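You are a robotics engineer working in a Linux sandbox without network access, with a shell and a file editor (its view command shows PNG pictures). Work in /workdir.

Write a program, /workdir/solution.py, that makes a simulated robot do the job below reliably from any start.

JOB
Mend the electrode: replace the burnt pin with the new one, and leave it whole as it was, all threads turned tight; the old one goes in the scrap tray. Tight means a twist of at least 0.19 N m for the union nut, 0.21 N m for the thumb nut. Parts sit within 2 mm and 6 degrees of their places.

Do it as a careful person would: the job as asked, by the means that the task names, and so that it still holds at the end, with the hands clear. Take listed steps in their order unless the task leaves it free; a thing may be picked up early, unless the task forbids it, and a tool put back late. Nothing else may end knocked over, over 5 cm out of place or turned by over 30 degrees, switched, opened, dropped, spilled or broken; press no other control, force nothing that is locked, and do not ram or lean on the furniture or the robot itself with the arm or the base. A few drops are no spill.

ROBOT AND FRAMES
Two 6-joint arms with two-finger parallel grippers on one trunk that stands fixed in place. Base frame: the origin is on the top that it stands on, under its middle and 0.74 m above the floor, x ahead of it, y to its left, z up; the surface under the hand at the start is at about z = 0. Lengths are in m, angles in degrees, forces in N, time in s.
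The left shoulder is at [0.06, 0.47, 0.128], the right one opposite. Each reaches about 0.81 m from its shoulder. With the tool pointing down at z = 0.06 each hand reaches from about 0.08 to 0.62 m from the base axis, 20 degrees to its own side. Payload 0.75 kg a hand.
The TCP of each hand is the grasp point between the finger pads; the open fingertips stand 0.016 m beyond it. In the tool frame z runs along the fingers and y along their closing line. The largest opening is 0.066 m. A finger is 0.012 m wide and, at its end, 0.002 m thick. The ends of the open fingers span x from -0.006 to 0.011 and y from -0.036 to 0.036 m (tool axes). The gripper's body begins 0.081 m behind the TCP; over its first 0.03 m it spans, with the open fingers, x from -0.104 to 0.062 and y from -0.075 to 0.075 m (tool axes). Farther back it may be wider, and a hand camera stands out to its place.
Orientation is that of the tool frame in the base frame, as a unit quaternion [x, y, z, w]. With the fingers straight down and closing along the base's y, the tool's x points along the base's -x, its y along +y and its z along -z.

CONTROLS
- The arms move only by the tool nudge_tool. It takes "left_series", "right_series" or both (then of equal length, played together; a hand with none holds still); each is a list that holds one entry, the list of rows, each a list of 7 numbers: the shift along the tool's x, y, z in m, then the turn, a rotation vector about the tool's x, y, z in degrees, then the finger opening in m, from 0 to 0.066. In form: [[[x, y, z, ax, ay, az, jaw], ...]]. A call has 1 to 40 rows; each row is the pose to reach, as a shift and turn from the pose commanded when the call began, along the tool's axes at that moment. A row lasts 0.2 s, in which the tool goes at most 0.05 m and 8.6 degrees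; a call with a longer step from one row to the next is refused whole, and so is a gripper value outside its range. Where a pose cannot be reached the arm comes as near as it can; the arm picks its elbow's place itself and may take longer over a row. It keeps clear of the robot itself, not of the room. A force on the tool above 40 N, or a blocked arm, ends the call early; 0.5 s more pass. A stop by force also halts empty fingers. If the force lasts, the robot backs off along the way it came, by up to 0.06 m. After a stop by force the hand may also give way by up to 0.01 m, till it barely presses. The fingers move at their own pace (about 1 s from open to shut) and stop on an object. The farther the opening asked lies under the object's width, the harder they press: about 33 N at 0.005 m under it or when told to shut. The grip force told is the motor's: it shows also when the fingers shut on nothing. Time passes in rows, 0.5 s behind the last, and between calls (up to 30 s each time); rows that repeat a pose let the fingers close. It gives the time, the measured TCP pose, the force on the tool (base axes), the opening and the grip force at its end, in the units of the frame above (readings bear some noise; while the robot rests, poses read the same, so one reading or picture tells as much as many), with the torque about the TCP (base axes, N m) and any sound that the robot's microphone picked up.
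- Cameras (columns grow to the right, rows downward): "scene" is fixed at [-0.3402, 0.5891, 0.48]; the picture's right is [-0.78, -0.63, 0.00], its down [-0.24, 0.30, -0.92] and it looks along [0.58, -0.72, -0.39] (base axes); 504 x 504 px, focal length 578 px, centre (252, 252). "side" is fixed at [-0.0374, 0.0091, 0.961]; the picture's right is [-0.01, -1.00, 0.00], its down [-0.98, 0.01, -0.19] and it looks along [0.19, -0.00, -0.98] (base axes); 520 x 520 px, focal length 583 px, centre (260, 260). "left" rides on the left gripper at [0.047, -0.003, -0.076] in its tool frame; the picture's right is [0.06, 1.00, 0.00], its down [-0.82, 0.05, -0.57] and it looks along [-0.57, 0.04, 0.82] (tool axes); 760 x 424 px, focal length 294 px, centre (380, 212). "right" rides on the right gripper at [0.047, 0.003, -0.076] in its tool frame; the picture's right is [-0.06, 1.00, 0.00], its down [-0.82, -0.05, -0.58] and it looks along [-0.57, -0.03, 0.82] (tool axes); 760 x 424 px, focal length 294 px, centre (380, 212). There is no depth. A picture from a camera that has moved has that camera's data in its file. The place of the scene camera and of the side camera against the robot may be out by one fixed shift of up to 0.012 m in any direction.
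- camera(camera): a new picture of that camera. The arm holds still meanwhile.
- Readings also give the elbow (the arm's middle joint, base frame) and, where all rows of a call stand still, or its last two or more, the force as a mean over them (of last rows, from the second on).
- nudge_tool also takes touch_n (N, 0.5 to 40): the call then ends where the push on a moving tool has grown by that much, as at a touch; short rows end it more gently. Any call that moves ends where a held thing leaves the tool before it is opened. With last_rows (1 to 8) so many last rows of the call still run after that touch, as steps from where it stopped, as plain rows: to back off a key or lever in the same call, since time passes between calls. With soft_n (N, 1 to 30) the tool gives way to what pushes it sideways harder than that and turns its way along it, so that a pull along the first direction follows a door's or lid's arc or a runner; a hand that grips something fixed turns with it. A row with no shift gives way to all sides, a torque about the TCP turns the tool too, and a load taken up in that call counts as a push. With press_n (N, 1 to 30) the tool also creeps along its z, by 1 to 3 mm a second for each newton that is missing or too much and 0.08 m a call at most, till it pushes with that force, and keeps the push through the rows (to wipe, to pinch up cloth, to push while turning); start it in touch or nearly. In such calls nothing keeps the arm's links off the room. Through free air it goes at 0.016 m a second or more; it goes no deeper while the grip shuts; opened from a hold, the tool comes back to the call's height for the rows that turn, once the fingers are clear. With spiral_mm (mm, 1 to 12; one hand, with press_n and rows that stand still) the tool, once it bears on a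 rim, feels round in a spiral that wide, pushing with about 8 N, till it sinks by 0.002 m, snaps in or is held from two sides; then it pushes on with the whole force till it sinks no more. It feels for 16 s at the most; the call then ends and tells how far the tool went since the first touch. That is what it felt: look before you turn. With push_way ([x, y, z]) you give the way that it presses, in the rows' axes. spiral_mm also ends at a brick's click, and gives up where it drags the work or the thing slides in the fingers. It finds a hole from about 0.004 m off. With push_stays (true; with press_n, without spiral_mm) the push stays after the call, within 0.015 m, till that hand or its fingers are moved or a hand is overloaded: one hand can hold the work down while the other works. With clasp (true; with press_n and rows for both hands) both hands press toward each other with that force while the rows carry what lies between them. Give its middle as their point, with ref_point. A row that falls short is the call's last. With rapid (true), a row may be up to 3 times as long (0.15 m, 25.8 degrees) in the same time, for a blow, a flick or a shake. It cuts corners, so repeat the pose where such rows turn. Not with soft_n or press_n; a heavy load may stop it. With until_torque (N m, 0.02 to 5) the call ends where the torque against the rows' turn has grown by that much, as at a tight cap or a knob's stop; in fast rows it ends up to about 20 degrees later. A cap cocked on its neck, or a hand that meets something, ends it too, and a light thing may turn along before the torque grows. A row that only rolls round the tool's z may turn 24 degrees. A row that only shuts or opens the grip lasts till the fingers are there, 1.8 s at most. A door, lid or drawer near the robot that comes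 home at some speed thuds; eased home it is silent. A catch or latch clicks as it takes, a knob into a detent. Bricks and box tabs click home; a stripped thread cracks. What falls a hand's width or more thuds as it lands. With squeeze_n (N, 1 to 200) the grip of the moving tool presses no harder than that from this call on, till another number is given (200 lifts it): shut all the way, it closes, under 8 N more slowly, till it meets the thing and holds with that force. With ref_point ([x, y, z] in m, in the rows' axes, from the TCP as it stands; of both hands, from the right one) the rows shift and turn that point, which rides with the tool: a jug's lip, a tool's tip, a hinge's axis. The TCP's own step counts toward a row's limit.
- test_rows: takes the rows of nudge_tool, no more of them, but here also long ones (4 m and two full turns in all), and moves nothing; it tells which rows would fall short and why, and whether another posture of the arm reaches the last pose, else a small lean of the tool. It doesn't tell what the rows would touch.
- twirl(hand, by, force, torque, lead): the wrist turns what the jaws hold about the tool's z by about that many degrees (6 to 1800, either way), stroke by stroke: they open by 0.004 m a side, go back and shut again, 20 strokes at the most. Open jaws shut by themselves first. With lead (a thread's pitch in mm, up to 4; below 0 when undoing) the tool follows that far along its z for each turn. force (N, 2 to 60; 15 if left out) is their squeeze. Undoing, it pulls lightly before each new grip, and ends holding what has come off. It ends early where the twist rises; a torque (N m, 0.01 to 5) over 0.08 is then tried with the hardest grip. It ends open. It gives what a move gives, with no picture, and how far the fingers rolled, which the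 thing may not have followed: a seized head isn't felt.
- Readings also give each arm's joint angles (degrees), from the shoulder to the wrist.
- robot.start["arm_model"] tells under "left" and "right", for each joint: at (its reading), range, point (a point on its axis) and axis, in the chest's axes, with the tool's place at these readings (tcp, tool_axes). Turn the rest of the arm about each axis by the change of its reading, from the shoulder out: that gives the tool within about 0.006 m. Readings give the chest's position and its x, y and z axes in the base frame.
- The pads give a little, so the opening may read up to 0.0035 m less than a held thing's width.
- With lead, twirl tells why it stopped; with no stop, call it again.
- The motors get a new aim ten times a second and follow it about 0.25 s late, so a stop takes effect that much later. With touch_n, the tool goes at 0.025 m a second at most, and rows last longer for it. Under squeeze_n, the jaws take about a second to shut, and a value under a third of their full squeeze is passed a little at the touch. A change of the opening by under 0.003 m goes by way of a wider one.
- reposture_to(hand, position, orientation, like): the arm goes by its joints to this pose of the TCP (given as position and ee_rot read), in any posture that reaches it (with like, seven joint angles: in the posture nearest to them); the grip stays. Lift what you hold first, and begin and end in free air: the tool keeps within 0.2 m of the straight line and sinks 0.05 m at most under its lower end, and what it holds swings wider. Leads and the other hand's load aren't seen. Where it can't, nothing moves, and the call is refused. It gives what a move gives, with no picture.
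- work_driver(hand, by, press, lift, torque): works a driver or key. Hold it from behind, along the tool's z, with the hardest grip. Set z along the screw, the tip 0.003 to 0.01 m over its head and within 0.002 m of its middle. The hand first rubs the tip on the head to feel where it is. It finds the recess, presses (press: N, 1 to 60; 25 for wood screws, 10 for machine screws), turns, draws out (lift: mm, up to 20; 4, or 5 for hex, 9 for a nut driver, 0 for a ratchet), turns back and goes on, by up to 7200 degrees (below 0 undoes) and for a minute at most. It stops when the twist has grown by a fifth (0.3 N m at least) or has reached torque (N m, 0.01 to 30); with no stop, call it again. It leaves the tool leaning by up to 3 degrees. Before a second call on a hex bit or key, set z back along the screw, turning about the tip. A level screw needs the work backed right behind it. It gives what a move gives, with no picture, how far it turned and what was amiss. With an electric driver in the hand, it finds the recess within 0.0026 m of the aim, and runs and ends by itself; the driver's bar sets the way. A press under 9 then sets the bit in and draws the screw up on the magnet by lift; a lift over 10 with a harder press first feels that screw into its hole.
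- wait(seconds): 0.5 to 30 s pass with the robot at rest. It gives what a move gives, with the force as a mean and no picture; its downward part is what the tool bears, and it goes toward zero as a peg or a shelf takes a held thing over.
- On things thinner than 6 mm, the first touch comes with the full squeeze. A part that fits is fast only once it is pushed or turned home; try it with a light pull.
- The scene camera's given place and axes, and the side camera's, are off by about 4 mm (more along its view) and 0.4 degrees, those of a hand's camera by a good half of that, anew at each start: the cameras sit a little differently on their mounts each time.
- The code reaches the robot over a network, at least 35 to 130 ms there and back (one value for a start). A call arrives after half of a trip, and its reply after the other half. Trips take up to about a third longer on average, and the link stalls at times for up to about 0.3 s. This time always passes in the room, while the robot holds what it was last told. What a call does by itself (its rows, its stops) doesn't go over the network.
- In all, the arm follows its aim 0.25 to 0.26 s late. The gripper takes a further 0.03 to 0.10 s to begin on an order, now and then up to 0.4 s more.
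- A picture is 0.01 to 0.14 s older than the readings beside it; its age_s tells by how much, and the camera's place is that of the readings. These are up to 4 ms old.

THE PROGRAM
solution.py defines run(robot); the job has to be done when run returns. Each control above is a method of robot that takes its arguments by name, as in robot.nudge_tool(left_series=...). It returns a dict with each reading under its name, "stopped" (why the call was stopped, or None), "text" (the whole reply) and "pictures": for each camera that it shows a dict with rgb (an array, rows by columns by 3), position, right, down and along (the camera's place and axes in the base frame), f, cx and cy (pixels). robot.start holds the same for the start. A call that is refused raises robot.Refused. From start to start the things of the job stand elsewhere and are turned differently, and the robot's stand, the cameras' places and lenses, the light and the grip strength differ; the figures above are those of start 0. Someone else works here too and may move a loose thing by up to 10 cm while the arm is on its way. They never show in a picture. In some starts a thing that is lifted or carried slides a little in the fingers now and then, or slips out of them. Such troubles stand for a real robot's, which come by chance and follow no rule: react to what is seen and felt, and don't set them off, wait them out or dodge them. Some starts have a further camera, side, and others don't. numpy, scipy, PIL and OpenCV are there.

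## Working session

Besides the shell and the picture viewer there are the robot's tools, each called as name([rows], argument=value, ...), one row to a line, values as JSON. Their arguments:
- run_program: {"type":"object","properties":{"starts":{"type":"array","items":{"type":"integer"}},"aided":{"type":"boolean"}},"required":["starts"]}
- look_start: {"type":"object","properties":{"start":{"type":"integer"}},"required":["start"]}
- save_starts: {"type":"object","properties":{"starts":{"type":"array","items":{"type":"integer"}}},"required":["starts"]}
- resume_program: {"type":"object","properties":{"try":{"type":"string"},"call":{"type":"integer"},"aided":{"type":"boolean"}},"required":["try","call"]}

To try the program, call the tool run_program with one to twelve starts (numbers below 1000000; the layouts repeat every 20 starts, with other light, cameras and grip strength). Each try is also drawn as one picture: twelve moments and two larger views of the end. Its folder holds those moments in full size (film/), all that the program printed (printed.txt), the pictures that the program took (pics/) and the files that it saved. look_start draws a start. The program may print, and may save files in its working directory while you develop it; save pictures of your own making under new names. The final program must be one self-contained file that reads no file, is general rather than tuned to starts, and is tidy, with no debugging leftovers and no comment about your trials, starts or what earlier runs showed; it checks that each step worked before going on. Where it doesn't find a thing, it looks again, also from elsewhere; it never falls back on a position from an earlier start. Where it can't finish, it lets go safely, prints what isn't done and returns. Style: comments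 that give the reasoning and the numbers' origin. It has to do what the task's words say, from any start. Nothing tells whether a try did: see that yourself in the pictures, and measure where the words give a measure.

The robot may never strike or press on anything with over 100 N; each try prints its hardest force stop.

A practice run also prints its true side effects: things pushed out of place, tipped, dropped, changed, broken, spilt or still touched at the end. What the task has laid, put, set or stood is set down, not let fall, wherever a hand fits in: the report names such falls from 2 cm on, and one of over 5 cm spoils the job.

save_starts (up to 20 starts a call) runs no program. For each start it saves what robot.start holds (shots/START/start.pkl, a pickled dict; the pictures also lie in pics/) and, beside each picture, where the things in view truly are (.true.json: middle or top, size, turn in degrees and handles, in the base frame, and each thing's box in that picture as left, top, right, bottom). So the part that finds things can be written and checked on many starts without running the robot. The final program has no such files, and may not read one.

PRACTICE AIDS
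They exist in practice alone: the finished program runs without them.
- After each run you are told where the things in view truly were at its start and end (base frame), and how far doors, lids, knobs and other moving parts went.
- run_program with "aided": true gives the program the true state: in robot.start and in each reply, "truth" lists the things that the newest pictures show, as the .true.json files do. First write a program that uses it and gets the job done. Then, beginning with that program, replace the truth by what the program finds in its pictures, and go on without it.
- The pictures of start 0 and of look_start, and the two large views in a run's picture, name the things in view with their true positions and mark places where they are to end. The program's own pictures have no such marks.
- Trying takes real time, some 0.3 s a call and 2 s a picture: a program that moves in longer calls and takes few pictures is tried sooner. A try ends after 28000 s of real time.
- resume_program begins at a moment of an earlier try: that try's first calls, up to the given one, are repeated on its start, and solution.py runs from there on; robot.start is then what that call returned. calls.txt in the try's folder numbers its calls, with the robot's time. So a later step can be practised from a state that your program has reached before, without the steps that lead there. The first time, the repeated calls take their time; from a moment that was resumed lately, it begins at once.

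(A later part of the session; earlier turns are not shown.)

```bash
cd /workdir/dev; cat > p1_geom.py <<'EOF'
import cv2
import numpy as np
from scipy.spatial.transform import Rotation

MM = 0.001
DEG = np.pi / 180


# ---------------------------------------------------------------- rigid motions (4 x 4 matrices)

def pose(p=(0, 0, 0), rot=None):
    T = np.eye(4)
    T[:3, 3] = p
    if rot is not None:
        T[:3, :3] = rot
    return T


def turn(vector):
    return cv2.Rodrigues(np.array(vector, float))[0]


def inv(T):
    return pose(-T[:3, :3].T @ T[:3, 3], T[:3, :3].T)


def apply(T, points):
    return points @ T[:3, :3].T + T[:3, 3]


def twist(x):
    """The motion given by a shift x[:3] and a rotation vector x[3:]."""
    return pose(x[:3], turn(x[3:]))


def untwist(T):
    return np.r_[T[:3, 3], Rotation.from_matrix(T[:3, :3]).as_rotvec()]


def adjoint(T):
    """Takes a small twist in T's own axes to the same twist in the axes that T is given in."""
    rot = T[:3, :3]
    return np.block([[rot, np.cross(T[:3, 3], rot.T).T], [np.zeros((3, 3)), rot]])


def upright(p, yaw=0.0):
    return pose(p, turn([0, 0, yaw]))


def fingers_down(p, yaw):
    """Tool pose with the fingers straight down; at yaw 0 they close along the base's y."""
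    return pose(p, turn([0, 0, yaw]) @ np.diag([-1.0, 1.0, -1.0]))


def yaw_of(T):
    """The yaw of an upright part or of a tool with the fingers down: both go by their y axis."""
    return np.arctan2(-T[0, 1], T[1, 1])


def wrap(angle, period=2 * np.pi):
    return (angle + period / 2) % period - period / 2


def spread(shift_mm, turn_deg):
    """Covariance of a twist from its standard deviations (one or three of each kind)."""
    return np.diag(np.r_[np.ones(3) * shift_mm * MM, np.ones(3) * turn_deg * DEG] ** 2)


EOF
cat > p2_vis.py <<'EOF'
# ---------------------------------------------------------------- shapes and their edges

class Solid:
    """An upright piece of a thing, given in mm: a rectangle `core` (half sizes) rounded by r, so a
    disc where there is no core. `edges` names those that show well in a picture: t(op rim),
    b(ottom rim), s(ide outline of a round piece), h(ole rims)."""

    def __init__(self, z0, z1, r, edges, core=(0, 0), at=(0, 0), holes=(), r_top=None):
        self.z0, self.z1, self.r, self.edges = z0 * MM, z1 * MM, r * MM, edges
        self.r_top = self.r if r_top is None else r_top * MM
        self.core, self.at = np.array(core) * MM, np.array(at) * MM
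        self.holes = [np.array(hole) * MM for hole in holes]

    def radius(self, z):
        return self.r + (self.r_top - self.r) * (z - self.z0) / (self.z1 - self.z0)

    @staticmethod
    def rim(centre, core, r, z, step):
        points, ways = [], []
        for k, corner in enumerate([(1, 1), (-1, 1), (-1, -1), (1, -1)]):
            count = max(1, round(r * np.pi / 2 / step))
            arc = (k + (np.arange(count) + 0.5) / count) * np.pi / 2
            along = np.arange(step / 2, 2 * core[k % 2], step)
            a = np.r_[arc, np.full(len(along), (k + 1) * np.pi / 2)]
            way = np.c_[-np.sin(a), np.cos(a)]
            points.append(centre + core * corner + r * np.c_[np.cos(a), np.sin(a)]
                          + np.r_[0 * arc, along][:, None] * way)
            ways.append(way)
        points, ways = np.vstack(points), np.vstack(ways)
        return np.c_[points, np.full(len(points), z)], np.c_[ways, np.zeros(len(ways))]

    def edge_points(self, eye, step):
        """Points on the edges, `step` apart, with the edges' directions."""
        if 't' in self.edges:
            yield self.rim(self.at, self.core, self.r_top, self.z1, step)
        if 'b' in self.edges:
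            yield self.rim(self.at, self.core, self.r, self.z0, step)
        if 'h' in self.edges:
            for x, y, r in self.holes:
                yield self.rim(self.at + [x, y], np.zeros(2), r, self.z1, step)
        to_eye = eye[:2] - self.at
        if 's' in self.edges and np.hypot(*to_eye) > abs(self.radius(eye[2])):
            count = max(1, int((self.z1 - self.z0) / step))
            for side in (1, -1):
                a = np.arctan2(to_eye[1], to_eye[0]) + side * np.arccos(self.radius(eye[2]) / np.hypot(*to_eye))
                out = np.array([np.cos(a), np.sin(a)])
                foot, top = np.r_[self.at + self.r * out, self.z0], np.r_[self.at + self.r_top * out, self.z1]
                yield line_points(foot, top, count)

    def hides(self, points, eye, grow):
        """Which lines of sight from the points to the eye pass through this piece."""
        sight = eye - points
        rise = np.where(np.abs(sight[:, 2]) < 1e-9, 1e-9, sight[:, 2])
        ends = (np.array([[self.z0 - grow], [self.z1 + grow]]) - points[:, 2]) / rise
        first, last = np.clip(ends.min(0), 0, 1), np.clip(ends.max(0), 0, 1)
        # The point nearest to the axis is among those tried, so a thin post is not stepped over.
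        nearest = ((self.at - points[:, :2]) * sight[:, :2]).sum(1) / ((sight[:, :2] ** 2).sum(1) + 1e-12)
        t = np.c_[np.linspace(first, last, 7).T, np.clip(nearest, first, last)]
        tried = points[:, None] + t[..., None] * sight[:, None]
        xy = tried[..., :2] - self.at
        out = np.abs(xy) - self.core
        inside = np.linalg.norm(np.maximum(out, 0), axis=2) < self.radius(tried[..., 2]) + grow
        for x, y, r in self.holes:
            inside &= np.linalg.norm(xy - [x, y], axis=2) > r - grow
        return inside.any(1) & (last > first)


def line_points(a, b, count):
    share = (np.arange(count)[:, None] + 0.5) / count
    return a + share * (b - a), np.tile((b - a) / np.linalg.norm(b - a), (count, 1))


class Lines:
    """Straight edges that hide nothing: the outline of the fingers."""

    def __init__(self, ends):
        self.ends = ends
        self.at, self.z1 = np.zeros(2), 0.0

    def edge_points(self, eye, step):
        for a, b in self.ends:
            yield line_points(a, b, int(np.linalg.norm(b - a) / step) + 1)

    def hides(self, points, eye, grow):
        return np.zeros(len(points), bool)


# Three edges of the finger on the tool's +y side, in mm from the middle of its closed tip's plane
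# (x, y, z of both ends), triangulated from pictures at several openings: the far edge of its inner
# face, its tip, and the near edge of its back.
FINGER_EDGES = np.array([[[-2.7, 0.34, 12.0], [-17.77, 4.46, -30.0]],
                         [[-0.35, -0.1, 15.39], [7.15, 0.02, 15.65]],
                         [[9.1, 3.4, 12.0], [15.45, 17.68, -20.0]]]) * MM


def finger_edges(opening):
    return [Lines([(ends + [0, opening / 2, 0]) * [1, side, 1] for ends in FINGER_EDGES for side in (1, -1)])]


# ---------------------------------------------------------------- fitting shapes to a picture

class View:
    """A hand camera's picture with its colour gradients. Poses given to it are in the camera's frame."""

    def __init__(self, picture):
        self.rgb = np.asarray(picture['rgb'])
        self.f = picture['f']
        self.centre = np.array([picture['cx'], picture['cy']]) - 0.5   # pixel 0 spans 0 to 1
        self.size = np.array(self.rgb.shape[1::-1])
        self.blind = np.zeros(self.rgb.shape[:2], np.uint8)
        smooth = cv2.GaussianBlur(self.rgb.astype(np.float32), (0, 0), 0.8)
        grey = smooth.mean(2, keepdims=True)
        # Hue counts double, since shade changes the brightness but not the hue; dividing by the
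        # brightness around makes the gradients the same in any light.
        mixed = grey + 2 * cv2.GaussianBlur(smooth - grey, (0, 0), 0.7)
        gain = 1 / (cv2.GaussianBlur(grey, (0, 0), 2.0)[..., None] + 30) / np.sqrt(3) / 8
        self.gx = cv2.Sobel(mixed, cv2.CV_32F, 1, 0) * gain
        self.gy = cv2.Sobel(mixed, cv2.CV_32F, 0, 1) * gain
        self.edge_maps = None

    def project(self, points):
        return self.centre + self.f * points[..., :2] / np.maximum(points[..., 2:], 1e-4)

    def shows(self, points):
        """Which points lie in the picture and not behind the fingers."""
        uv = self.project(points)
        ok = (points[..., 2] > 0.02) & (uv > 2).all(-1) & (uv < self.size - 3).all(-1)
        u, v = np.round(uv[ok]).astype(int).T
        ok[ok] = self.blind[v, u] == 0
        return ok

    def mask_fingers(self, tool, opening):
        """Blinds all beyond each finger's outline, the gripper's dark body included."""
        for side in (1, -1):
            inner, tip, back = (FINGER_EDGES + [0, opening / 2, 0]) * [1, side, 1]
            outline = self.project(apply(tool, np.array(
                [inner[0] + 1.6 * (inner[1] - inner[0]), inner[0], tip[0] - [MM, 0, 0], tip[1] + [MM, 0, 0],
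                 back[0], back[1]])))
            outward = np.sign(outline[-1, 0] - outline[3, 0]) * 2000
            corners = np.vstack([outline, outline[-1] + [outward, -0.06 * abs(outward)],
                                 outline[0] + [outward, 500], outline[0] + [0, 500]])
            cv2.fillPoly(self.blind, [np.round(corners).astype(np.int32)], 1)
        self.blind = cv2.dilate(self.blind, np.ones((7, 7), np.uint8))

    def visible_edges(self, T, shape, others):
        """Points about 3 px apart on the edges of `shape` that nothing in `others` (shape, pose) hides."""
        eye = inv(T)[:3, 3]
        found = [edge for solid in shape for edge in solid.edge_points(
            eye, 3 * np.linalg.norm(eye - [*solid.at, solid.z1]) / self.f)]
        points, ways = (np.vstack(column) for column in zip(*found))
        ok = self.shows(apply(T, points))
        for solids, back, grow in [(shape, np.eye(4), -0.15 * MM)] + [
                (solids, inv(at) @ T, 0.3 * MM) for solids, at in others]:
            for solid in solids:
                ok[ok] = ~solid.hides(apply(back, points[ok]), apply(back, eye), grow)
        return points[ok], ways[ok]

    def linearise(self, T, points, ways):
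        """Each point's pixel, the edge's normal there, and how a twist of the thing moves it along that."""
        seen = apply(T, points)
        uv = self.project(seen)
        along = self.project(seen + 1e-4 * ways @ T[:3, :3].T) - uv
        normal = along[:, ::-1] * [1, -1] / (np.linalg.norm(along, axis=1, keepdims=True) + 1e-12)
        rate = self.f / seen[:, 2:] * np.c_[normal, -(normal * seen[:, :2]).sum(1) / seen[:, 2]] @ T[:3, :3]
        return uv, normal, np.c_[rate, np.cross(points, rate)]

    def edges_near(self, uv, normal, reach):
        """Where along each normal the picture has an edge running the right way, and how clear it is."""
        offsets = np.arange(-reach, reach + 0.01, 0.5)
        at = (uv[:, None] + offsets[None, :, None] * normal[:, None]).astype(np.float32)
        gx, gy = (cv2.remap(g, at[..., 0], at[..., 1], cv2.INTER_CUBIC) for g in (self.gx, self.gy))
        nx, ny = normal[:, 0, None, None], normal[:, 1, None, None]
        across, along = np.linalg.norm(gx * nx + gy * ny, axis=2), np.linalg.norm(gy * nx - gx * ny, axis=2)
        before, here, after = across[:, :-2], across[:, 1:-1], across[:, 2:]
        peak = (here > before) & (here >= after) & (here > 1.8 * along[:, 1:-1])
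        where = offsets[1:-1] + peak * 0.25 * (after - before) / np.maximum(2 * here - before - after, 1e-9)
        # Grain and the bench's mottling stay under about 0.012; from 0.05 on an edge is beyond doubt.
        return where, peak * np.clip((here - 0.012) / 0.04, 0, 1) * 1.5 * np.sqrt(here / (here + 0.1))

    def fit(self, expected, doubt, shape, others=(), start=None, scales=(6, 4, 2.5, 1.5, 1, 0.7)):
        """Draws the shape onto the edges near it, with a reach that shrinks through `scales` (px).
        `doubt` is the covariance of its twist from `expected`."""
        T = expected if start is None else start
        prior = np.linalg.inv(doubt)
        for scale in scales:
            points, ways = self.visible_edges(T, shape, others)
            if len(points) < 12:
                return Fit(T, np.zeros((6, 6)), np.zeros(6), 0.0, 0)
            uv, normal, J = self.linearise(T, points, ways)
            where, clear = self.edges_near(uv, normal, int(3 * scale + 1))
            pull, x = prior @ untwist(inv(expected) @ T), np.zeros(6)
            for _ in range(5):
                vote = clear * np.exp(-0.5 * ((where - (J @ x)[:, None]) / scale) ** 2)
                goal = (vote * where).sum(1) / (vote.sum(1) + 1e-9)
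                hit = vote.sum(1) / (vote.sum(1) + 0.15)
                weight = hit / (6 * scale ** 2)   # neighbours err alike: six points count as one
                information = J.T @ (weight[:, None] * J)
                x = np.linalg.solve(information + prior, J.T @ (weight * goal) - pull)
            T = T @ twist(x)
        return Fit(T, information, J.T @ (weight * (goal - J @ x)), hit.mean(), len(points))

    def slide(self, T, shape, reach, others=()):
        """Slides the shape's outline over the picture by up to `reach` px, to where most of it lies on
        edges; gives the turn of the camera that does the same, and the share that lies on edges."""
        points, ways = self.visible_edges(T, shape, others)
        if len(points) < 12:
            return np.eye(4), 0.0
        uv, normal, _ = self.linearise(T, points, ways)
        if self.edge_maps is None:
            self.edge_maps = []
            for a in np.arange(8) * np.pi / 8:
                across = np.linalg.norm(self.gx * np.cos(a) + self.gy * np.sin(a), axis=2)
                along = np.linalg.norm(self.gy * np.cos(a) - self.gx * np.sin(a), axis=2)
                clear = np.clip((across - 1.5 * along - 0.01) / 0.04, 0, 1).astype(np.float32) * (self.blind == 0)
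                self.edge_maps.append(cv2.GaussianBlur(cv2.dilate(clear, np.ones((3, 3))), (0, 0), 1.2))
        maps = [np.pad(edge_map, reach) for edge_map in self.edge_maps]
        bins = np.round(np.arctan2(normal[:, 1], normal[:, 0]) / np.pi * 8).astype(int) % 8
        score = sum(maps[k][v:v + 2 * reach + 1, u:u + 2 * reach + 1]
                    for (u, v), k in zip(np.round(uv).astype(int), bins))
        shift = np.array(np.unravel_index(score.argmax(), score.shape))[::-1] - reach
        was, now = self.ray(uv.mean(0)), self.ray(uv.mean(0) + shift)
        return pose(rot=turn(np.cross(was, now))), score.max() / len(points)

    def ray(self, uv):
        way = np.r_[(np.array(uv) - self.centre) / self.f, 1]
        return way / np.linalg.norm(way)


class Fit:
    """A fitted pose, what the picture alone says of it (information and pull on its twist), the
    share of the model's edge points that found an edge, and their count."""

    def __init__(self, T, information, pull, share, count):
        self.T, self.information, self.pull, self.share, self.count = T, information, pull, share, count


EOF
cat > p3_arm.py <<'EOF'
# ---------------------------------------------------------------- one arm: true pose and exact moves

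# The camera in the tool's frame, as the task gives it (mm, and the picture's right and line of sight).
MOUNTS = {'left': ((47, -3, -76), (0.0598, 0.9982, 0), (-0.5738, 0.0349, 0.8183)),
          'right': ((47, 3, -76), (-0.0598, 0.9982, 0), (-0.5738, -0.0349, 0.8183))}
JOINTS = [0, 1, 3, 4, 5, 6]   # the third of the seven listed joints is fixed
WIDE_OPEN = 0.066
# How far each joint stays behind its command through friction, as seen in slow steps to and fro.
SLACK = np.array([0.2, 0.8, 0.6, 0.25, 0.28, 0.25]) * DEG


class Trouble(Exception):
    """A step could not be done."""


class Arm:
    """Knows where the hand truly is. The readings are put right by 20 unknowns, learnt from pictures:
    the joints' zeros (6), the sag of shoulder and elbow with reach (2), the arm's stand against the
    jig (6) and the camera's seat on the hand (6)."""

    def __init__(self, robot, name):
        self.robot, self.name = robot, name
        model, chest = robot.start['arm_model'][name], np.array(robot.start['chest position'])
        self.home = np.array(model['at'])[JOINTS] * DEG
        self.limits = np.array(model['range'])[JOINTS] * DEG
        self.points = np.array(model['point'])[JOINTS] + chest
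        self.axes = np.array(model['axis'])[JOINTS]
        self.axes /= np.linalg.norm(self.axes, axis=1, keepdims=True)
        self.home_tool = pose(robot.start[name + '_position'],
                              Rotation.from_matrix(np.array(model['tool_axes']).T).as_matrix())
        self.shoulder = self.points[1]
        place, right, along = (np.array(v, float) for v in MOUNTS[name])
        self.mount = pose(place * MM, Rotation.from_matrix(np.c_[right, np.cross(along, right), along]).as_matrix())
        self.errors = np.zeros(20)
        # The task's 2 to 6 degrees at the tool come to about 1.5 degrees a joint.
        self.prior = np.diag(1 / np.r_[np.array([0.7, 0.7, 1, 1.5, 1.5, 2]) * DEG, 0.01, 0.01,
                                       np.array([4, 4, 1]) * MM, np.array([0.3, 0.3, 1.5]) * DEG,
                                       [1.7 * MM] * 3, [0.2 * DEG] * 3] ** 2)
        self.doubt = np.linalg.inv(self.prior)
        self.sightings = []
        self.take(robot.start)
        self.jaw = min(WIDE_OPEN, self.opening)
        # Rows count from the commanded pose, which is never told: it is tracked for each joint,
        # together with the joint's slack, by a Kalman filter.
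        self.command, self.slack = self.q.copy(), SLACK.copy()
        self.track = np.array([np.diag([s / 2, s / 4]) ** 2 for s in SLACK])

    # ---- kinematics

    def chain(self, q):
        """The tool's pose for joint angles q, and the joints' axes and points."""
        T, axes, points = np.eye(4), [], []
        for axis, point, angle in zip(self.axes, self.points, q - self.home):
            axes.append(T[:3, :3] @ axis)
            points.append(apply(T, point))
            rot = turn(axis * angle)
            T = T @ pose(point - rot @ point, rot)
        return T @ self.home_tool, np.array(axes), np.array(points)

    def model(self, q, errors):
        """The true tool pose for the readings q, and its twist (tool axes) per joint and per unknown."""
        _, axes, points = self.chain(q)
        lever = (np.cross(points[4] - points[1:3], [0, 0, -1]) * axes[1:3]).sum(1)
        T, axes, points = self.chain(q + errors[:6] + np.r_[0, lever * errors[6:8], 0, 0, 0])
        per_joint = adjoint(inv(T)) @ np.c_[np.cross(points, axes), axes].T
        T = twist(errors[8:14]) @ T
        return T, per_joint, np.c_[per_joint, per_joint[:, 1:3] * lever, adjoint(inv(T))]

    def solve(self, goal, q, errors):
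        """Joint angles near q that bring the tool to the goal, or None if there are none."""
        for _ in range(30):
            T, per_joint, _ = self.model(q, errors)
            miss = untwist(inv(T) @ goal)
            if np.abs(miss).max() < 1e-5:
                return q
            step = np.linalg.solve(per_joint.T @ per_joint + 1e-6 * np.eye(6), per_joint.T @ miss)
            q = q + step / max(1, np.abs(step).max() / 0.4)
        return None

    def take(self, reply):
        """Keeps a reply's readings. The angles come in 0.1 degrees, the pose finer: so use the pose."""
        self.reply = reply
        read = pose(reply[self.name + '_position'], Rotation.from_quat(reply[self.name + '_ee_rot']).as_matrix())
        q = np.array(reply[self.name + '_joint angles'])[JOINTS] * DEG
        fine = self.solve(read, q, np.zeros(20))
        self.q = q if fine is None else fine
        self.opening = reply[self.name + '_opening']
        self.grip = reply[self.name + '_grip_force']
        self.force = np.array(reply[self.name + '_force'])

    @property
    def tool(self):
        return self.model(self.q, self.errors)[0]

    @property
    def lens(self):
        """The camera in the tool's frame."""
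        return self.mount @ twist(self.errors[14:])

    # ---- learning from pictures

    def look(self):
        view = View(self.robot.camera(camera=self.name)['pictures'][self.name])
        view.q, view.opening = self.q, self.opening
        return view

    def expect(self, q, thing, errors):
        """A thing's pose in the camera's frame, and how it twists with each unknown. With q None the
        thing is the tool itself."""
        lens = self.mount @ twist(errors[14:])
        if q is None:
            return inv(lens), -np.c_[np.zeros((6, 14)), adjoint(lens)]
        tool, _, per_unknown = self.model(q, errors)
        back = inv(thing) @ tool
        return inv(back @ lens), -np.c_[adjoint(back) @ per_unknown, adjoint(back @ lens)]

    def learn(self, q, thing, fit):
        """Adds a sighting and fits the unknowns anew. The model is good near where it was fitted, so
        a sighting counts the less the farther from here it was made; one that is at odds with the
        rest counts less too."""
        weak = np.linalg.inv(spread(20, 10))
        self.sightings.append((q, thing, fit.T @ twist(np.linalg.solve(fit.information + weak, fit.pull)),
                               np.linalg.inv(fit.information + weak)))
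        for round_ in range(4):
            here = self.tool
            normal, right = self.prior.copy(), -self.prior @ self.errors
            for q, thing, seen, noise in self.sightings[:2] + self.sightings[2:][-40:]:
                expected, J = self.expect(q, thing, self.errors)
                if q is not None:
                    tool = thing @ inv(expected) @ inv(self.lens)
                    away = untwist(inv(here) @ tool)
                    away = np.linalg.norm(away[:3]) + 0.02 * np.linalg.norm(away[3:])
                    carry = adjoint(inv(thing) @ tool)
                    noise = noise + carry @ spread(0.1 + 8 * away, 0.08 + 2 * away) @ carry.T
                weight = np.linalg.inv(noise)
                miss = untwist(inv(expected) @ seen)
                if round_:
                    weight = weight / (1 + miss @ weight @ miss / 12)
                normal += J.T @ weight @ J
                right += J.T @ weight @ miss
            self.errors = self.errors + np.linalg.solve(normal, right)
        self.doubt = np.linalg.inv(normal)

    def learn_lens(self, view):
        """Finds the camera's seat from where the empty fingers show in its picture."""
        shape = finger_edges(view.opening)
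        expected, J = self.expect(None, None, self.errors)
        fit = view.fit(expected, J @ self.doubt @ J.T, shape, scales=(10, 8, 6, 4, 2.5, 1.5, 1, 0.7))
        if fit.share > 0.7:
            self.learn(None, None, fit)
        return fit.share > 0.7

    # ---- moving

    def reaches(self, goal):
        q = self.solve(goal, self.q, self.errors)
        return q is not None and (q > self.limits[:, 0] + 3 * DEG).all() and (q < self.limits[:, 1] - 3 * DEG).all()

    def send(self, commands, jaws, **options):
        """Plays commanded joint angles as rows."""
        for first in range(0, len(commands), 40):
            back = inv(self.chain(self.command)[0])
            rows = []
            for q, jaw in zip(commands[first:first + 40], jaws[first:first + 40]):
                x = untwist(back @ self.chain(q)[0])
                rows.append([*map(float, x[:3]), *map(float, x[3:] / DEG), float(np.clip(jaw, 0, WIDE_OPEN))])
            self.take(self.robot.nudge_tool(**{self.name + '_series': [rows]}, **options))
            if self.reply['stopped']:
                self.lose_track()
                return False
            self.command = commands[first:first + 40][-1]
        return True

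    def lose_track(self):
        """After a call that set the command by itself, take it to be where the arm is."""
        self.command = self.q.copy()
        self.track[:, 0, 0] += self.slack ** 2

    def path(self, goals, step):
        """Joint angles along straight lines through the goals, `step` apart, easing in at the end."""
        path, start = [self.q], self.tool
        for goal in goals:
            x = untwist(inv(start) @ goal)
            count = int(np.ceil(max(np.linalg.norm(x[:3]) / step, np.linalg.norm(x[3:]) / (7 * DEG), 1)))
            shares = list(np.arange(1, count + 1) / count)
            if goal is goals[-1] and np.linalg.norm(x[:3]) > 0.004:
                shares[-1:] = [1 - 0.35 / count, 1 - 0.1 / count, 1]
            for share in shares:
                q = self.solve(start @ twist(share * x), path[-1], self.errors)
                if q is None:
                    raise Trouble(f'the {self.name} arm does not reach {goal[:3, 3].round(3)}')
                path.append(q)
            start = goal
        return np.array(path)

    def move(self, *goals, step=0.025, jaw=None, free=True):
        """Moves the true tool through the goals. Each joint is commanded ahead by its slack; at the end
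        the command is taken back to the middle of the slack, so that the arm neither creeps on nor
        leans. `free` says that nothing will hold it back, so its lag tells the command and the slack."""
        if jaw is not None:
            self.jaw = jaw
        path = self.path(goals, step)
        way, mark, commands = np.zeros(6), path[0].copy(), []
        for q in path[1:]:
            moved = np.abs(q - mark) > 0.02 * DEG
            way[moved], mark[moved] = np.sign(q - mark)[moved], q[moved]
            commands.append(q + way * self.slack)
        commands += [commands[-1]] * 2 + [path[-1]]
        if not self.send(self.thin(commands), [self.jaw] * 400):
            return False
        self.track[:, 0, 0] += (0.03 * DEG) ** 2 + (0.003 * np.abs(path[-1] - path[0])) ** 2
        for j in np.nonzero(free * way * (self.q - path[0]) * np.sign(way * (path[-1] - path[0])) > 0.05 * DEG)[0]:
            # The joint stopped one true slack short of the command that was held.
            h = np.array([1, -way[j]])
            gain = self.track[j] @ h / (h @ self.track[j] @ h + (0.06 * DEG) ** 2)
            shift, more = gain * (self.q[j] - path[-1][j])
            self.command[j] += shift
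            self.slack[j] = np.clip(self.slack[j] + more, 0.4 * SLACK[j], 2 * SLACK[j])
            self.track[j] -= np.outer(gain, h @ self.track[j])
        return True

    def thin(self, commands):
        """Splits each step that is longer than a row may be (0.05 m, 8.6 degrees)."""
        rows, last = [], self.command
        for q in commands:
            x = untwist(inv(self.chain(last)[0]) @ self.chain(q)[0])
            count = int(max(np.linalg.norm(x[:3]) / 0.045, np.linalg.norm(x[3:]) / (8 * DEG))) + 1
            rows += [last + (q - last) * k / count for k in range(1, count + 1)]
            last = q
        return rows

    def miss(self, goal):
        """How far the tool is from the goal: the shift in the base's axes, and the angle."""
        tool = self.tool
        return goal[:3, 3] - tool[:3, 3], np.linalg.norm(untwist(inv(tool) @ goal)[3:])

    def settle(self, goal, within=0.35 * MM):
        """Corrects until the tool stands on the goal; the height may be off by twice as much."""
        for _ in range(6):
            shift, angle = self.miss(goal)
            if np.hypot(*shift[:2]) < within and abs(shift[2]) < 2 * within and angle < within / MM * DEG:
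                return True
            self.move(goal)
        return False

    def set_jaw(self, jaw, **options):
        self.jaw = jaw
        self.send([self.command] * 3, [jaw] * 3, **options)


EOF
cat > dbg.py <<'EOF'
import pickle, base64, zlib, time, sys
np.set_printoptions(precision=2, suppress=True, linewidth=200)
class Spy:
    """dev only: counts and logs calls"""
    def __init__(s, robot):
        s._r=robot; s.start=robot.start; s.Refused=robot.Refused; s.n=RESUME_CALL; s.log=[]; s.truth=robot.start.get('truth'); s.clock=0
    def __getattr__(s,name):
        if name.startswith('_'): raise AttributeError(name)
        def f(**k):
            s.n+=1
            r=getattr(s._r,name)(**k)
            s.truth=r.get('truth',s.truth); s.clock=r.get('clock',s.clock)
            s.log.append((s.n,name,k,{a:b for a,b in r.items() if a not in('pictures',)}))
            if r.get('stopped'): print(s.n,'STOPPED',name,r['stopped'])
            return r
        return f
    def __reduce__(s): return (int,())
def truth(robot,name,near=None):
    L=[t for t in robot.truth or [] if t['name']==name and 'centre' in t]
    if not L: return None
    return min(L,key=lambda t:np.linalg.norm(np.array(t['centre'][:2])-near[:2])) if near is not None else L[0]
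def show(a,tag='',goal=None):
    T=a.tool; e=''
    if goal is not None:
        s,an=a.miss(goal); e=f'miss {s*1000} {an/DEG:.2f}'
    print(a.robot.n,a.robot.clock,a.name,tag,T[:3,3]*1000,'tilt',T[:2,2]/DEG,'yaw',round(yaw_of(T)/DEG,1),e,'F',a.force,'T',a.reply[a.name+'_wrist_torque'],'o',round(a.opening*1000,1),a.grip)
def extra(r):
    return {k:v for k,v in r.items() if not k.startswith(('left_','right_','chest')) and k not in('text','truth','pictures')}
def draw(view,items,name,sc=2):
    im=cv2.resize(view.rgb[...,::-1],None,fx=sc,fy=sc,interpolation=cv2.INTER_CUBIC)
    for k,(shape,T) in enumerate(items):
        P,_=view.visible_edges(T,shape,[o for j,o in enumerate(items) if j!=k])
        for u in view.project(apply(T,P)): cv2.circle(im,tuple(((u+.5)*sc-.5).round().astype(int).tolist()),1,[(0,255,0),(255,0,255),(255,255,0),(0,255,255)][k%4],-1)
    cv2.imwrite(name,im)
def checkpoint(robot,state):
    open(f'ck_{robot.n}.pkl','wb').write(pickle.dumps(state)); print('checkpoint',robot.n)
def restore():
    return pickle.loads(zlib.decompress(base64.b64decode(RESUME_STATE)))
EOF
cat > build.py <<'EOF'
import sys,base64,zlib,glob
# usage: build.py main.py [run call]
src=''.join(open(f).read() for f in sorted(glob.glob('/workdir/dev/p[0-9]_*.py')))
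call=0; st=''
if len(sys.argv)>2:
    call=int(sys.argv[3]); st=base64.b64encode(zlib.compress(open(f'/workdir/runs/{sys.argv[2]}/ck_{call}.pkl','rb').read())).decode()
src+=f'\nRESUME_CALL={call}\nRESUME_STATE="{st}"\n'+open('/workdir/dev/dbg.py').read()+''.join(open('/workdir/dev/'+m).read() for m in sys.argv[1].split(','))
open('/workdir/solution.py','w').write(src); compile(src,'s','exec')
EOF
cat > m0.py <<'EOF'
BOLTS=[(x,y) for x in(-75,75) for y in(-45,45)]
FIXED=[Solid(0,9.3,1.5,'tb',core=(84,54))]+[Solid(10,11,7.4,'t',at=b) for b in BOLTS]+[Solid(10,72,8,'bs',at=(x,0)) for x in(-58,58)]+[Solid(72,96.8,3,'t',at=(x,0)) for x in(-58,58)]+[Solid(10,52,21,'')]
GUARD=[Solid(71.5,81.5,6.9,'tbh',core=(65,18),holes=[(0,0,14.2)])]
NUT=lambda x:[Solid(88,99.9,13.7,'tbsh',at=(x,0),holes=[(0,0,4.4)])]
FACE=[Solid(70,87.4,11.95,'t')]
def sight(a,J,shape,others=(),first=False,name=None):
    v=a.look(); v.mask_fingers(inv(a.lens),a.opening)
    E,Jx=a.expect(a.q,J,a.errors)
    carry=adjoint(inv(J)@a.tool)
    doubt=Jx@a.doubt@Jx.T+carry@spread(0.5,0.2)@carry.T
    st=E
    if first:
        R,s=v.slide(E,shape,45); st=R@E
    f=v.fit(E,doubt,shape,others,start=st,scales=(6,4,2.5,1.5,1,.7) if first else (3,2,1.4,1,.7))
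    t0=a.tool
    if f.share>.5: a.learn(a.q,J,f)
    d=a.tool@inv(t0)
    print(a.robot.n,'sight',a.name,round(f.share,2),f.count,'tool shift',(a.tool[:3,3]-t0[:3,3])*1000,untwist(d)[3:]/DEG)
    VIEWS.append((a.robot.n,a.name,v.rgb,a.q,a.opening,a.expect(a.q,J,a.errors)[0],a.lens,f.T))
    if name: draw(v,[(shape,f.T)],name)
    return v
VIEWS=[]
EOF
cat > m1.py <<'EOF'
def run(robot):
    robot=Spy(robot)
    try: main(robot)
    finally: pickle.dump((robot.log,VIEWS),open('log.pkl','wb'))
def main(robot):
    g=truth(robot,'spatter guard'); J=upright([*g['centre'][:2],0],-90*DEG); c=J[:3,3]
    A={h:Arm(robot,h) for h in('left','right')}
    ALL=FIXED+GUARD+NUT(58)+NUT(-58)+FACE
    for h,sg in(('left',1),('right',-1)):
        a=A[h]; p=a.tool[:3,3]
        a.move(fingers_down([p[0]-.02,p[1],.32],0),fingers_down([.15,sg*.27,.28],0),step=.035); show(a)
    a=A['right']; sg=-1
    a.move(fingers_down(c+[0,-.1,.24],0)); show(a)
    v=a.look(); print('lens',a.learn_lens(v),a.errors[14:17]*1000)
    for d,yaw in (([-.02,-.05,.22],0),([0,0,.18],-60),([0,0,.16],60),([0,-.058,.15],0)):
        G=fingers_down(c+d,yaw*DEG); a.move(G); show(a,'',G); sight(a,J,ALL,first=len(a.sightings)<3,name=f'd{robot.n}.jpg')
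    print(a.errors[:6]/DEG,a.errors[6:8],a.errors[8:11]*1000,a.errors[11:14]/DEG,a.errors[14:17]*1000,a.errors[17:]/DEG)
    rng=np.random.default_rng(0)
    for i in range(8):
        G=fingers_down(c+[0,-.058,.14]+rng.uniform(-1,1,3)*.008,0)
        for k in range(3):
            a.move(G); show(a,'',G)
        print('slack',a.slack/DEG)
    G=fingers_down(c+[0,-.058,.125],0); a.move(G,jaw=.045); a.settle(G); show(a,'',G); sight(a,J,ALL); a.settle(G); show(a,'',G)
    checkpoint(robot,(A,J))
    G=fingers_down(c+[0,-.058,.103],0); a.move(G,step=.005); show(a,'',G); a.settle(G); show(a,'',G); sight(a,J,ALL,name=f'd{robot.n}.jpg')
    checkpoint(robot,(A,J))
    for i in range(4):
        r=robot.twirl(hand='right',by=-360,force=30,lead=-1.5); a.take(r); print(extra(r)); show(a); a.look(); print(truth(robot,'thumb nut',c+[0,-.058,0]))
EOF
python3 build.py m0.py,m1.py
```

```text
(no output)
```

run_program(starts=[0], aided=true)

```text
start 0: the program crashed; ended at 70 s after 41 calls; force stops 0; side effects: none; picture: runs/004_start0/film.png
truly, at the start (base frame, m): new pin middle [0.21, -0.19, 0.037], turned -90.0 degrees; copper electrode face middle [0.15, 0.0, 0.074], turned -90.0 degrees; spatter guard middle [0.15, 0.0, 0.077], turned -90.0 degrees; union nut middle [0.15, 0.0, 0.061], turned -90.0 degrees; thumb nut middle [0.15, 0.058, 0.091], turned -90.0 degrees; thumb nut middle [0.15, -0.058, 0.091], turned -90.0 degrees; burnt pin middle [0.15, 0.0, 0.073], turned -90.0 degrees; scrap tray top [0.21, 0.26, 0.004], turned -87.0 degrees; leaflet middle [0.455, 0.018, 0.133], turned -79.0 degrees; scrap tray middle [0.21, 0.26, 0.014], turned -87.0 degrees
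truly, at the end (base frame, m): new pin middle [0.21, -0.19, 0.037], turned -90.0 degrees; copper electrode face middle [0.15, 0.0, 0.074], turned -90.0 degrees; spatter guard middle [0.15, 0.0, 0.077], turned -90.0 degrees; union nut middle [0.15, 0.0, 0.061], turned -90.0 degrees; thumb nut middle [0.15, 0.058, 0.091], turned -90.0 degrees; thumb nut middle [0.15, -0.058, 0.091], turned -90.0 degrees; burnt pin middle [0.15, 0.0, 0.073], turned -90.0 degrees; scrap tray top [0.21, 0.26, 0.004], turned -87.0 degrees; scrap tray middle [0.21, 0.26, 0.014], turned -87.0 degrees; leaflet middle [0.455, 0.018, 0.133], turned -79.0 degrees
 141.06] tilt [-0.   -0.13] yaw -0.2 miss [ 0.78  1.82 -0.39] 0.24 F [-2.2 -9.7 -4. ] T [0.27, 0.01, 0.0] o 66.0 0.1
29 52.6 right  [144.63 -51.81 140.44] tilt [-0.   -0.13] yaw -0.2 miss [ 0.18 -0.38  0.23] 0.24 F [-0.4 -0.3 -1.9] T [0.31, 0.01, -0.04] o 66.0 0.0
30 54.0 right  [144.14 -52.31 141.35] tilt [-0.12 -0.02] yaw 0.1 miss [ 0.67  0.12 -0.68] 0.18 F [-0.2 -4.  -3.6] T [0.3, -0.15, -0.01] o 66.0 0.0
slack [0.17 0.69 0.42 0.1  0.13 0.15]
31 55.8 right  [146.57 -57.38 133.34] tilt [0.11 0.32] yaw 0.2 miss [ 0.23 -1.86 -0.89] 0.38 F [ 0.8  4.6 -0.4] T [0.15, 0.05, -0.01] o 66.0 0.1
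32 57.3 right  [146.38 -60.09 132.72] tilt [ 0.   -0.02] yaw -0.1 miss [ 0.41  0.85 -0.27] 0.07 F [0.5 6.9 0.8] T [-0.29, 0.0, 0.05] o 66.0 0.1
33 58.7 right  [147.1  -59.8  132.91] tilt [-0.11 -0.03] yaw 0.0 miss [-0.3   0.56 -0.45] 0.12 F [-0.8 -5.4 -2.8] T [0.26, -0.17, 0.04] o 66.0 0.2
slack [0.17 0.69 0.43 0.1  0.13 0.14]
34 60.5 right  [143.85 -56.7  142.87] tilt [ 0.   -0.24] yaw -0.1 miss [ 0.14  1.43 -0.51] 0.26 F [-2.7 -7.6 -3.9] T [0.11, -0.02, 0.0] o 66.0 0.0
35 61.9 right  [144.14 -54.61 141.38] tilt [-0.   -0.01] yaw -0.1 miss [-0.15 -0.66  0.98] 0.09 F [-0.3 -1.7 -3.3] T [0.18, -0.14, -0.01] o 66.0 0.1
36 63.4 right  [144.04 -55.11 141.47] tilt [-0.   -0.13] yaw -0.1 miss [-0.05 -0.16  0.89] 0.16 F [-0.6 -2.7 -3.1] T [0.02, -0.12, 0.01] o 66.0 0.1
slack [0.17 0.69 0.43 0.1  0.12 0.13]
40 69.4 right  [149.7  -58.15 125.11] tilt [ 0.12 -0.03] yaw -0.0 miss [ 0.3   0.15 -0.11] 0.13 F [-1.2 -0.2 -2. ] T [0.18, 0.02, -0.04] o 45.0 0.1
41 sight right 0.81 683 tool shift [-0.01  0.05 -0.19] [ 0.02  0.13 -0.03]
41 69.4 right  [149.68 -58.1  124.92] tilt [-0.01 -0.01] yaw -0.1 miss [0.32 0.1  0.08] 0.07 F [-1.2 -0.2 -2. ] T [0.18, 0.02, -0.04] o 45.0 0.1
Traceback (most recent call last):
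  File "solution.py", line 620, in run
    try: main(robot)
         ~~~~^^^^^^^
  File "solution.py", line 642, in main
    checkpoint(robot,(A,J))
    ~~~~~~~~~~^^^^^^^^^^^^^
  File "solution.py", line 593, in checkpoint
    open(f'ck_{robot.n}.pkl','wb').write(pickle.dumps(state)); print('checkpoint',robot.n)
                                         ~~~~~~~~~~~~^^^^^^^
_pickle.PicklingError: Can't pickle <class '<run_path>.Arm'>: import of module '<run_path>' failed
```

```bash
cd /workdir; ls dev runs; cut -c1-200 runs/004_start0/printed.txt | head -52
```

```text
dev:
a1.py
a2.py
a3.py
a4.py
a4b.py
a5.py
a6.py
a7.py
a8.py
base0.py
build.py
bundle.py
dbg.py
e1.py
e2.py
kin.py
m0.py
m1.py
mont.py
p1_geom.py
p2_vis.py
p3_arm.py
vis.py

runs:
002_start0
003_start0
003_start1
003_start7
004_start0
1 3.4 left  [146.5 272.4 280.9] tilt [ 0.12 -0.46] yaw 0.2  F [-1.8  2.  -1.2] T [0.05, 0.12, -0.02] o 66.0 0.0
2 6.7 right  [ 149.3 -272.   281.6] tilt [0.69 0.46] yaw -0.1  F [-0.9 -1.9  0.9] T [-0.27, 0.02, -0.03] o 66.0 0.0
3 9.9 right  [150.3 -98.2 236.2] tilt [-0.23 -0.69] yaw -0.1  F [0.6 2.9 1.9] T [-0.28, -0.05, -0.06] o 66.0 0.1
lens True [ 0.59 -0.97 -0.02]
5 12.3 right  [130.1 -49.7 218.5] tilt [ 0.   -0.11] yaw 0.2 miss [-0.1 -0.3  1.5] 0.26 F [1.6 8.3 4.4] T [-0.28, 0.12, 0.05] o 66.0 0.1
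6 sight right 0.81 638 tool shift [-0.62  8.34 -0.3 ] [ 0.89  0.39 -2.31]
7 16.2 right  [150.21  -1.12 180.13] tilt [ 0.2  -0.45] yaw -60.1 miss [-0.21  1.12 -0.13] 0.51 F [ -3.1 -16.9  -6.8] T [0.22, -0.08, 0.01] o 66.0 0.1
8 sight right 0.83 589 tool shift [-3.62 -0.63 -2.33] [ 0.25 -1.76  0.14]
9 21.9 right  [149.51   0.58 160.23] tilt [0.08 0.03] yaw 60.1 miss [ 0.49 -0.58 -0.23] 0.13 F [-1.3 -5.7 -1.4] T [0.23, -0.07, -0.05] o 66.0 0.0
10 sight right 0.84 676 tool shift [-0.08 -0.22  0.5 ] [0.18 0.03 0.14]
11 25.6 right  [150.02 -57.34 143.63] tilt [-0.25 -0.71] yaw -0.0 miss [-0.02 -0.66  6.37] 0.76 F [ 2.2 13.   0.9] T [-0.17, 0.16, -0.02] o 66.0 0.0
12 sight right 0.82 667 tool shift [-0.06 -0.22  0.36] [-0.02  0.17 -0.07]
[ 0.61  0.26 -0.07 -0.86 -1.85  2.23] [ 0. -0.] [-2.92  0.68  0.02] [-0.09 -0.06 -0.47] [ 0.58 -0.92 -0.02] [0.08 0.02 0.14]
13 27.7 right  [151.95 -59.93 132.12] tilt [ 0.13 -0.03] yaw 0.2 miss [ 0.24 -1.76  0.53] 0.22 F [ 0.4  3.  -1.6] T [0.1, -0.16, 0.01] o 66.0 0.0
14 29.1 right  [152.68 -61.74 132.45] tilt [0.02 0.19] yaw 0.1 miss [-0.49  0.06  0.2 ] 0.20 F [ 0.4  3.3 -0.2] T [-0.01, -0.1, 0.05] o 66.0 0.1
15 30.6 right  [152.08 -62.54 132.73] tilt [-0.09 -0.04] yaw -0.2 miss [ 0.11  0.86 -0.07] 0.20 F [2.  5.1 0.6] T [-0.33, -0.01, 0.02] o 66.0 0.1
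slack [0.19 0.64 0.44 0.11 0.19 0.18]
16 32.4 right  [142.12 -53.66 147.17] tilt [-0.   -0.01] yaw 0.2 miss [ 0.15  0.67 -0.57] 0.24 F [-1.1 -2.1 -1.2] T [-0.07, -0.08, 0.06] o 66.0 0.1
17 33.8 right  [142.11 -52.95 147.48] tilt [-0.01  0.1 ] yaw 0.0 miss [ 0.15 -0.03 -0.87] 0.11 F [-0.3  3.   0.5] T [-0.05, -0.08, 0.01] o 66.0 0.0
18 35.2 right  [142.01 -54.76 145.36] tilt [ 0.11 -0.23] yaw 0.0 miss [0.26 1.77 1.24] 0.26 F [-1.  -4.4 -2.8] T [-0.12, -0.11, 0.02] o 66.0 0.1
slack [0.19 0.67 0.39 0.1  0.18 0.2 ]
19 37.0 right  [151.45 -54.47 141.26] tilt [-0.09 -0.04] yaw 0.0 miss [ 0.26  0.14 -0.56] 0.10 F [-1.1 -6.2 -3. ] T [0.3, 0.03, -0.03] o 66.0 0.1
20 38.6 right  [151.54 -53.98 140.47] tilt [-0.1   0.08] yaw -0.1 miss [ 0.16 -0.35  0.23] 0.15 F [-0.7 -4.  -3.2] T [0.2, -0.16, 0.04] o 66.0 0.1
21 40.1 right  [151.24 -54.77 141.15] tilt [-0.09 -0.15] yaw 0.0 miss [ 0.46  0.44 -0.45] 0.18 F [-1.1 -1.9 -1.9] T [-0.22, 0.17, 0.0] o 66.0 0.1
slack [0.19 0.67 0.4  0.1  0.16 0.19]
22 41.9 right  [157.39 -52.06 132.77] tilt [0.03 0.18] yaw 0.2 miss [-0.43 -0.89 -0.72] 0.24 F [1.4 7.5 1.2] T [-0.1, -0.05, 0.01] o 66.0 0.0
23 43.3 right  [157.29 -52.36 132.76] tilt [0.03 0.06] yaw 0.2 miss [-0.33 -0.59 -0.71] 0.17 F [3.  9.4 2. ] T [-0.26, -0.03, 0.0] o 66.0 0.0
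24 44.7 right  [156.89 -52.26 132.36] tilt [-0.09  0.18] yaw 0.0 miss [ 0.07 -0.68 -0.31] 0.20 F [ 0.5  3.2 -2.4] T [0.22, -0.17, -0.02] o 66.0 0.1
slack [0.19 0.67 0.4  0.1  0.14 0.18]
25 46.5 right  [156.68 -64.62 143.96] tilt [-0.07  0.05] yaw 0.1 miss [-0.96 -0.84 -0.28] 0.17 F [2.  8.  1.4] T [-0.32, -0.04, 0.06] o 66.0 0.1
26 48.0 right  [154.86 -65.91 143.36] tilt [-0.07 -0.05] yaw 0.1 miss [0.86 0.45 0.32] 0.17 F [ 0.1 -3.1 -3.4] T [0.27, 0.02, -0.04] o 66.0 0.2
27 49.4 right  [156.48 -65.42 143.76] tilt [-0.07  0.06] yaw -0.2 miss [-0.76 -0.04 -0.09] 0.22 F [2.9 8.6 0.2] T [-0.24, 0.18, 0.01] o 66.0 0.0
slack [0.17 0.68 0.4  0.1  0.14 0.17]
28 51.2 right  [144.03 -54.01 141.06] tilt [-0.   -0.13] yaw -0.2 miss [ 0.78  1.82 -0.39] 0.24 F [-2.2 -9.7 -4. ] T [0.27, 0.01, 0.0] o 66.0 0.1
29 52.6 right  [144.63 -51.81 140.44] tilt [-0.   -0.13] yaw -0.2 miss [ 0.18 -0.38  0.23] 0.24 F [-0.4 -0.3 -1.9] T [0.31, 0.01, -0.04] o 66.0 0.0
30 54.0 right  [144.14 -52.31 141.35] tilt [-0.12 -0.02] yaw 0.1 miss [ 0.67  0.12 -0.68] 0.18 F [-0.2 -4.  -3.6] T [0.3, -0.15, -0.01] o 66.0 0.0
slack [0.17 0.69 0.42 0.1  0.13 0.15]
31 55.8 right  [146.57 -57.38 133.34] tilt [0.11 0.32] yaw 0.2 miss [ 0.23 -1.86 -0.89] 0.38 F [ 0.8  4.6 -0.4] T [0.15, 0.05, -0.01] o 66.0 0.1
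32 57.3 right  [146.38 -60.09 132.72] tilt [ 0.   -0.02] yaw -0.1 miss [ 0.41  0.85 -0.27] 0.07 F [0.5 6.9 0.8] T [-0.29, 0.0, 0.05] o 66.0 0.1
33 58.7 right  [147.1  -59.8  132.91] tilt [-0.11 -0.03] yaw 0.0 miss [-0.3   0.56 -0.45] 0.12 F [-0.8 -5.4 -2.8] T [0.26, -0.17, 0.04] o 66.0 0.2
slack [0.17 0.69 0.43 0.1  0.13 0.14]
34 60.5 right  [143.85 -56.7  142.87] tilt [ 0.   -0.24] yaw -0.1 miss [ 0.14  1.43 -0.51] 0.26 F [-2.7 -7.6 -3.9] T [0.11, -0.02, 0.0] o 66.0 0.0
35 61.9 right  [144.14 -54.61 141.38] tilt [-0.   -0.01] yaw -0.1 miss [-0.15 -0.66  0.98] 0.09 F [-0.3 -1.7 -3.3] T [0.18, -0.14, -0.01] o 66.0 0.1
36 63.4 right  [144.04 -55.11 141.47] tilt [-0.   -0.13] yaw -0.1 miss [-0.05 -0.16  0.89] 0.16 F [-0.6 -2.7 -3.1] T [0.02, -0.12, 0.01] o 66.0 0.1
slack [0.17 0.69 0.43 0.1  0.12 0.13]
40 69.4 right  [149.7  -58.15 125.11] tilt [ 0.12 -0.03] yaw -0.0 miss [ 0.3   0.15 -0.11] 0.13 F [-1.2 -0.2 -2. ] T [0.18, 0.02, -0.04] o 45.0 0.1
41 sight right 0.81 683 tool shift [-0.01  0.05 -0.19] [ 0.02  0.13 -0.03]
41 69.4 right  [149.68 -58.1  124.92] tilt [-0.01 -0.01] yaw -0.1 miss [0.32 0.1  0.08] 0.07 F [-1.2 -0.2 -2. ] T [0.18, 0.02, -0.04] o 45.0 0.1
Traceback (most recent call last):
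```

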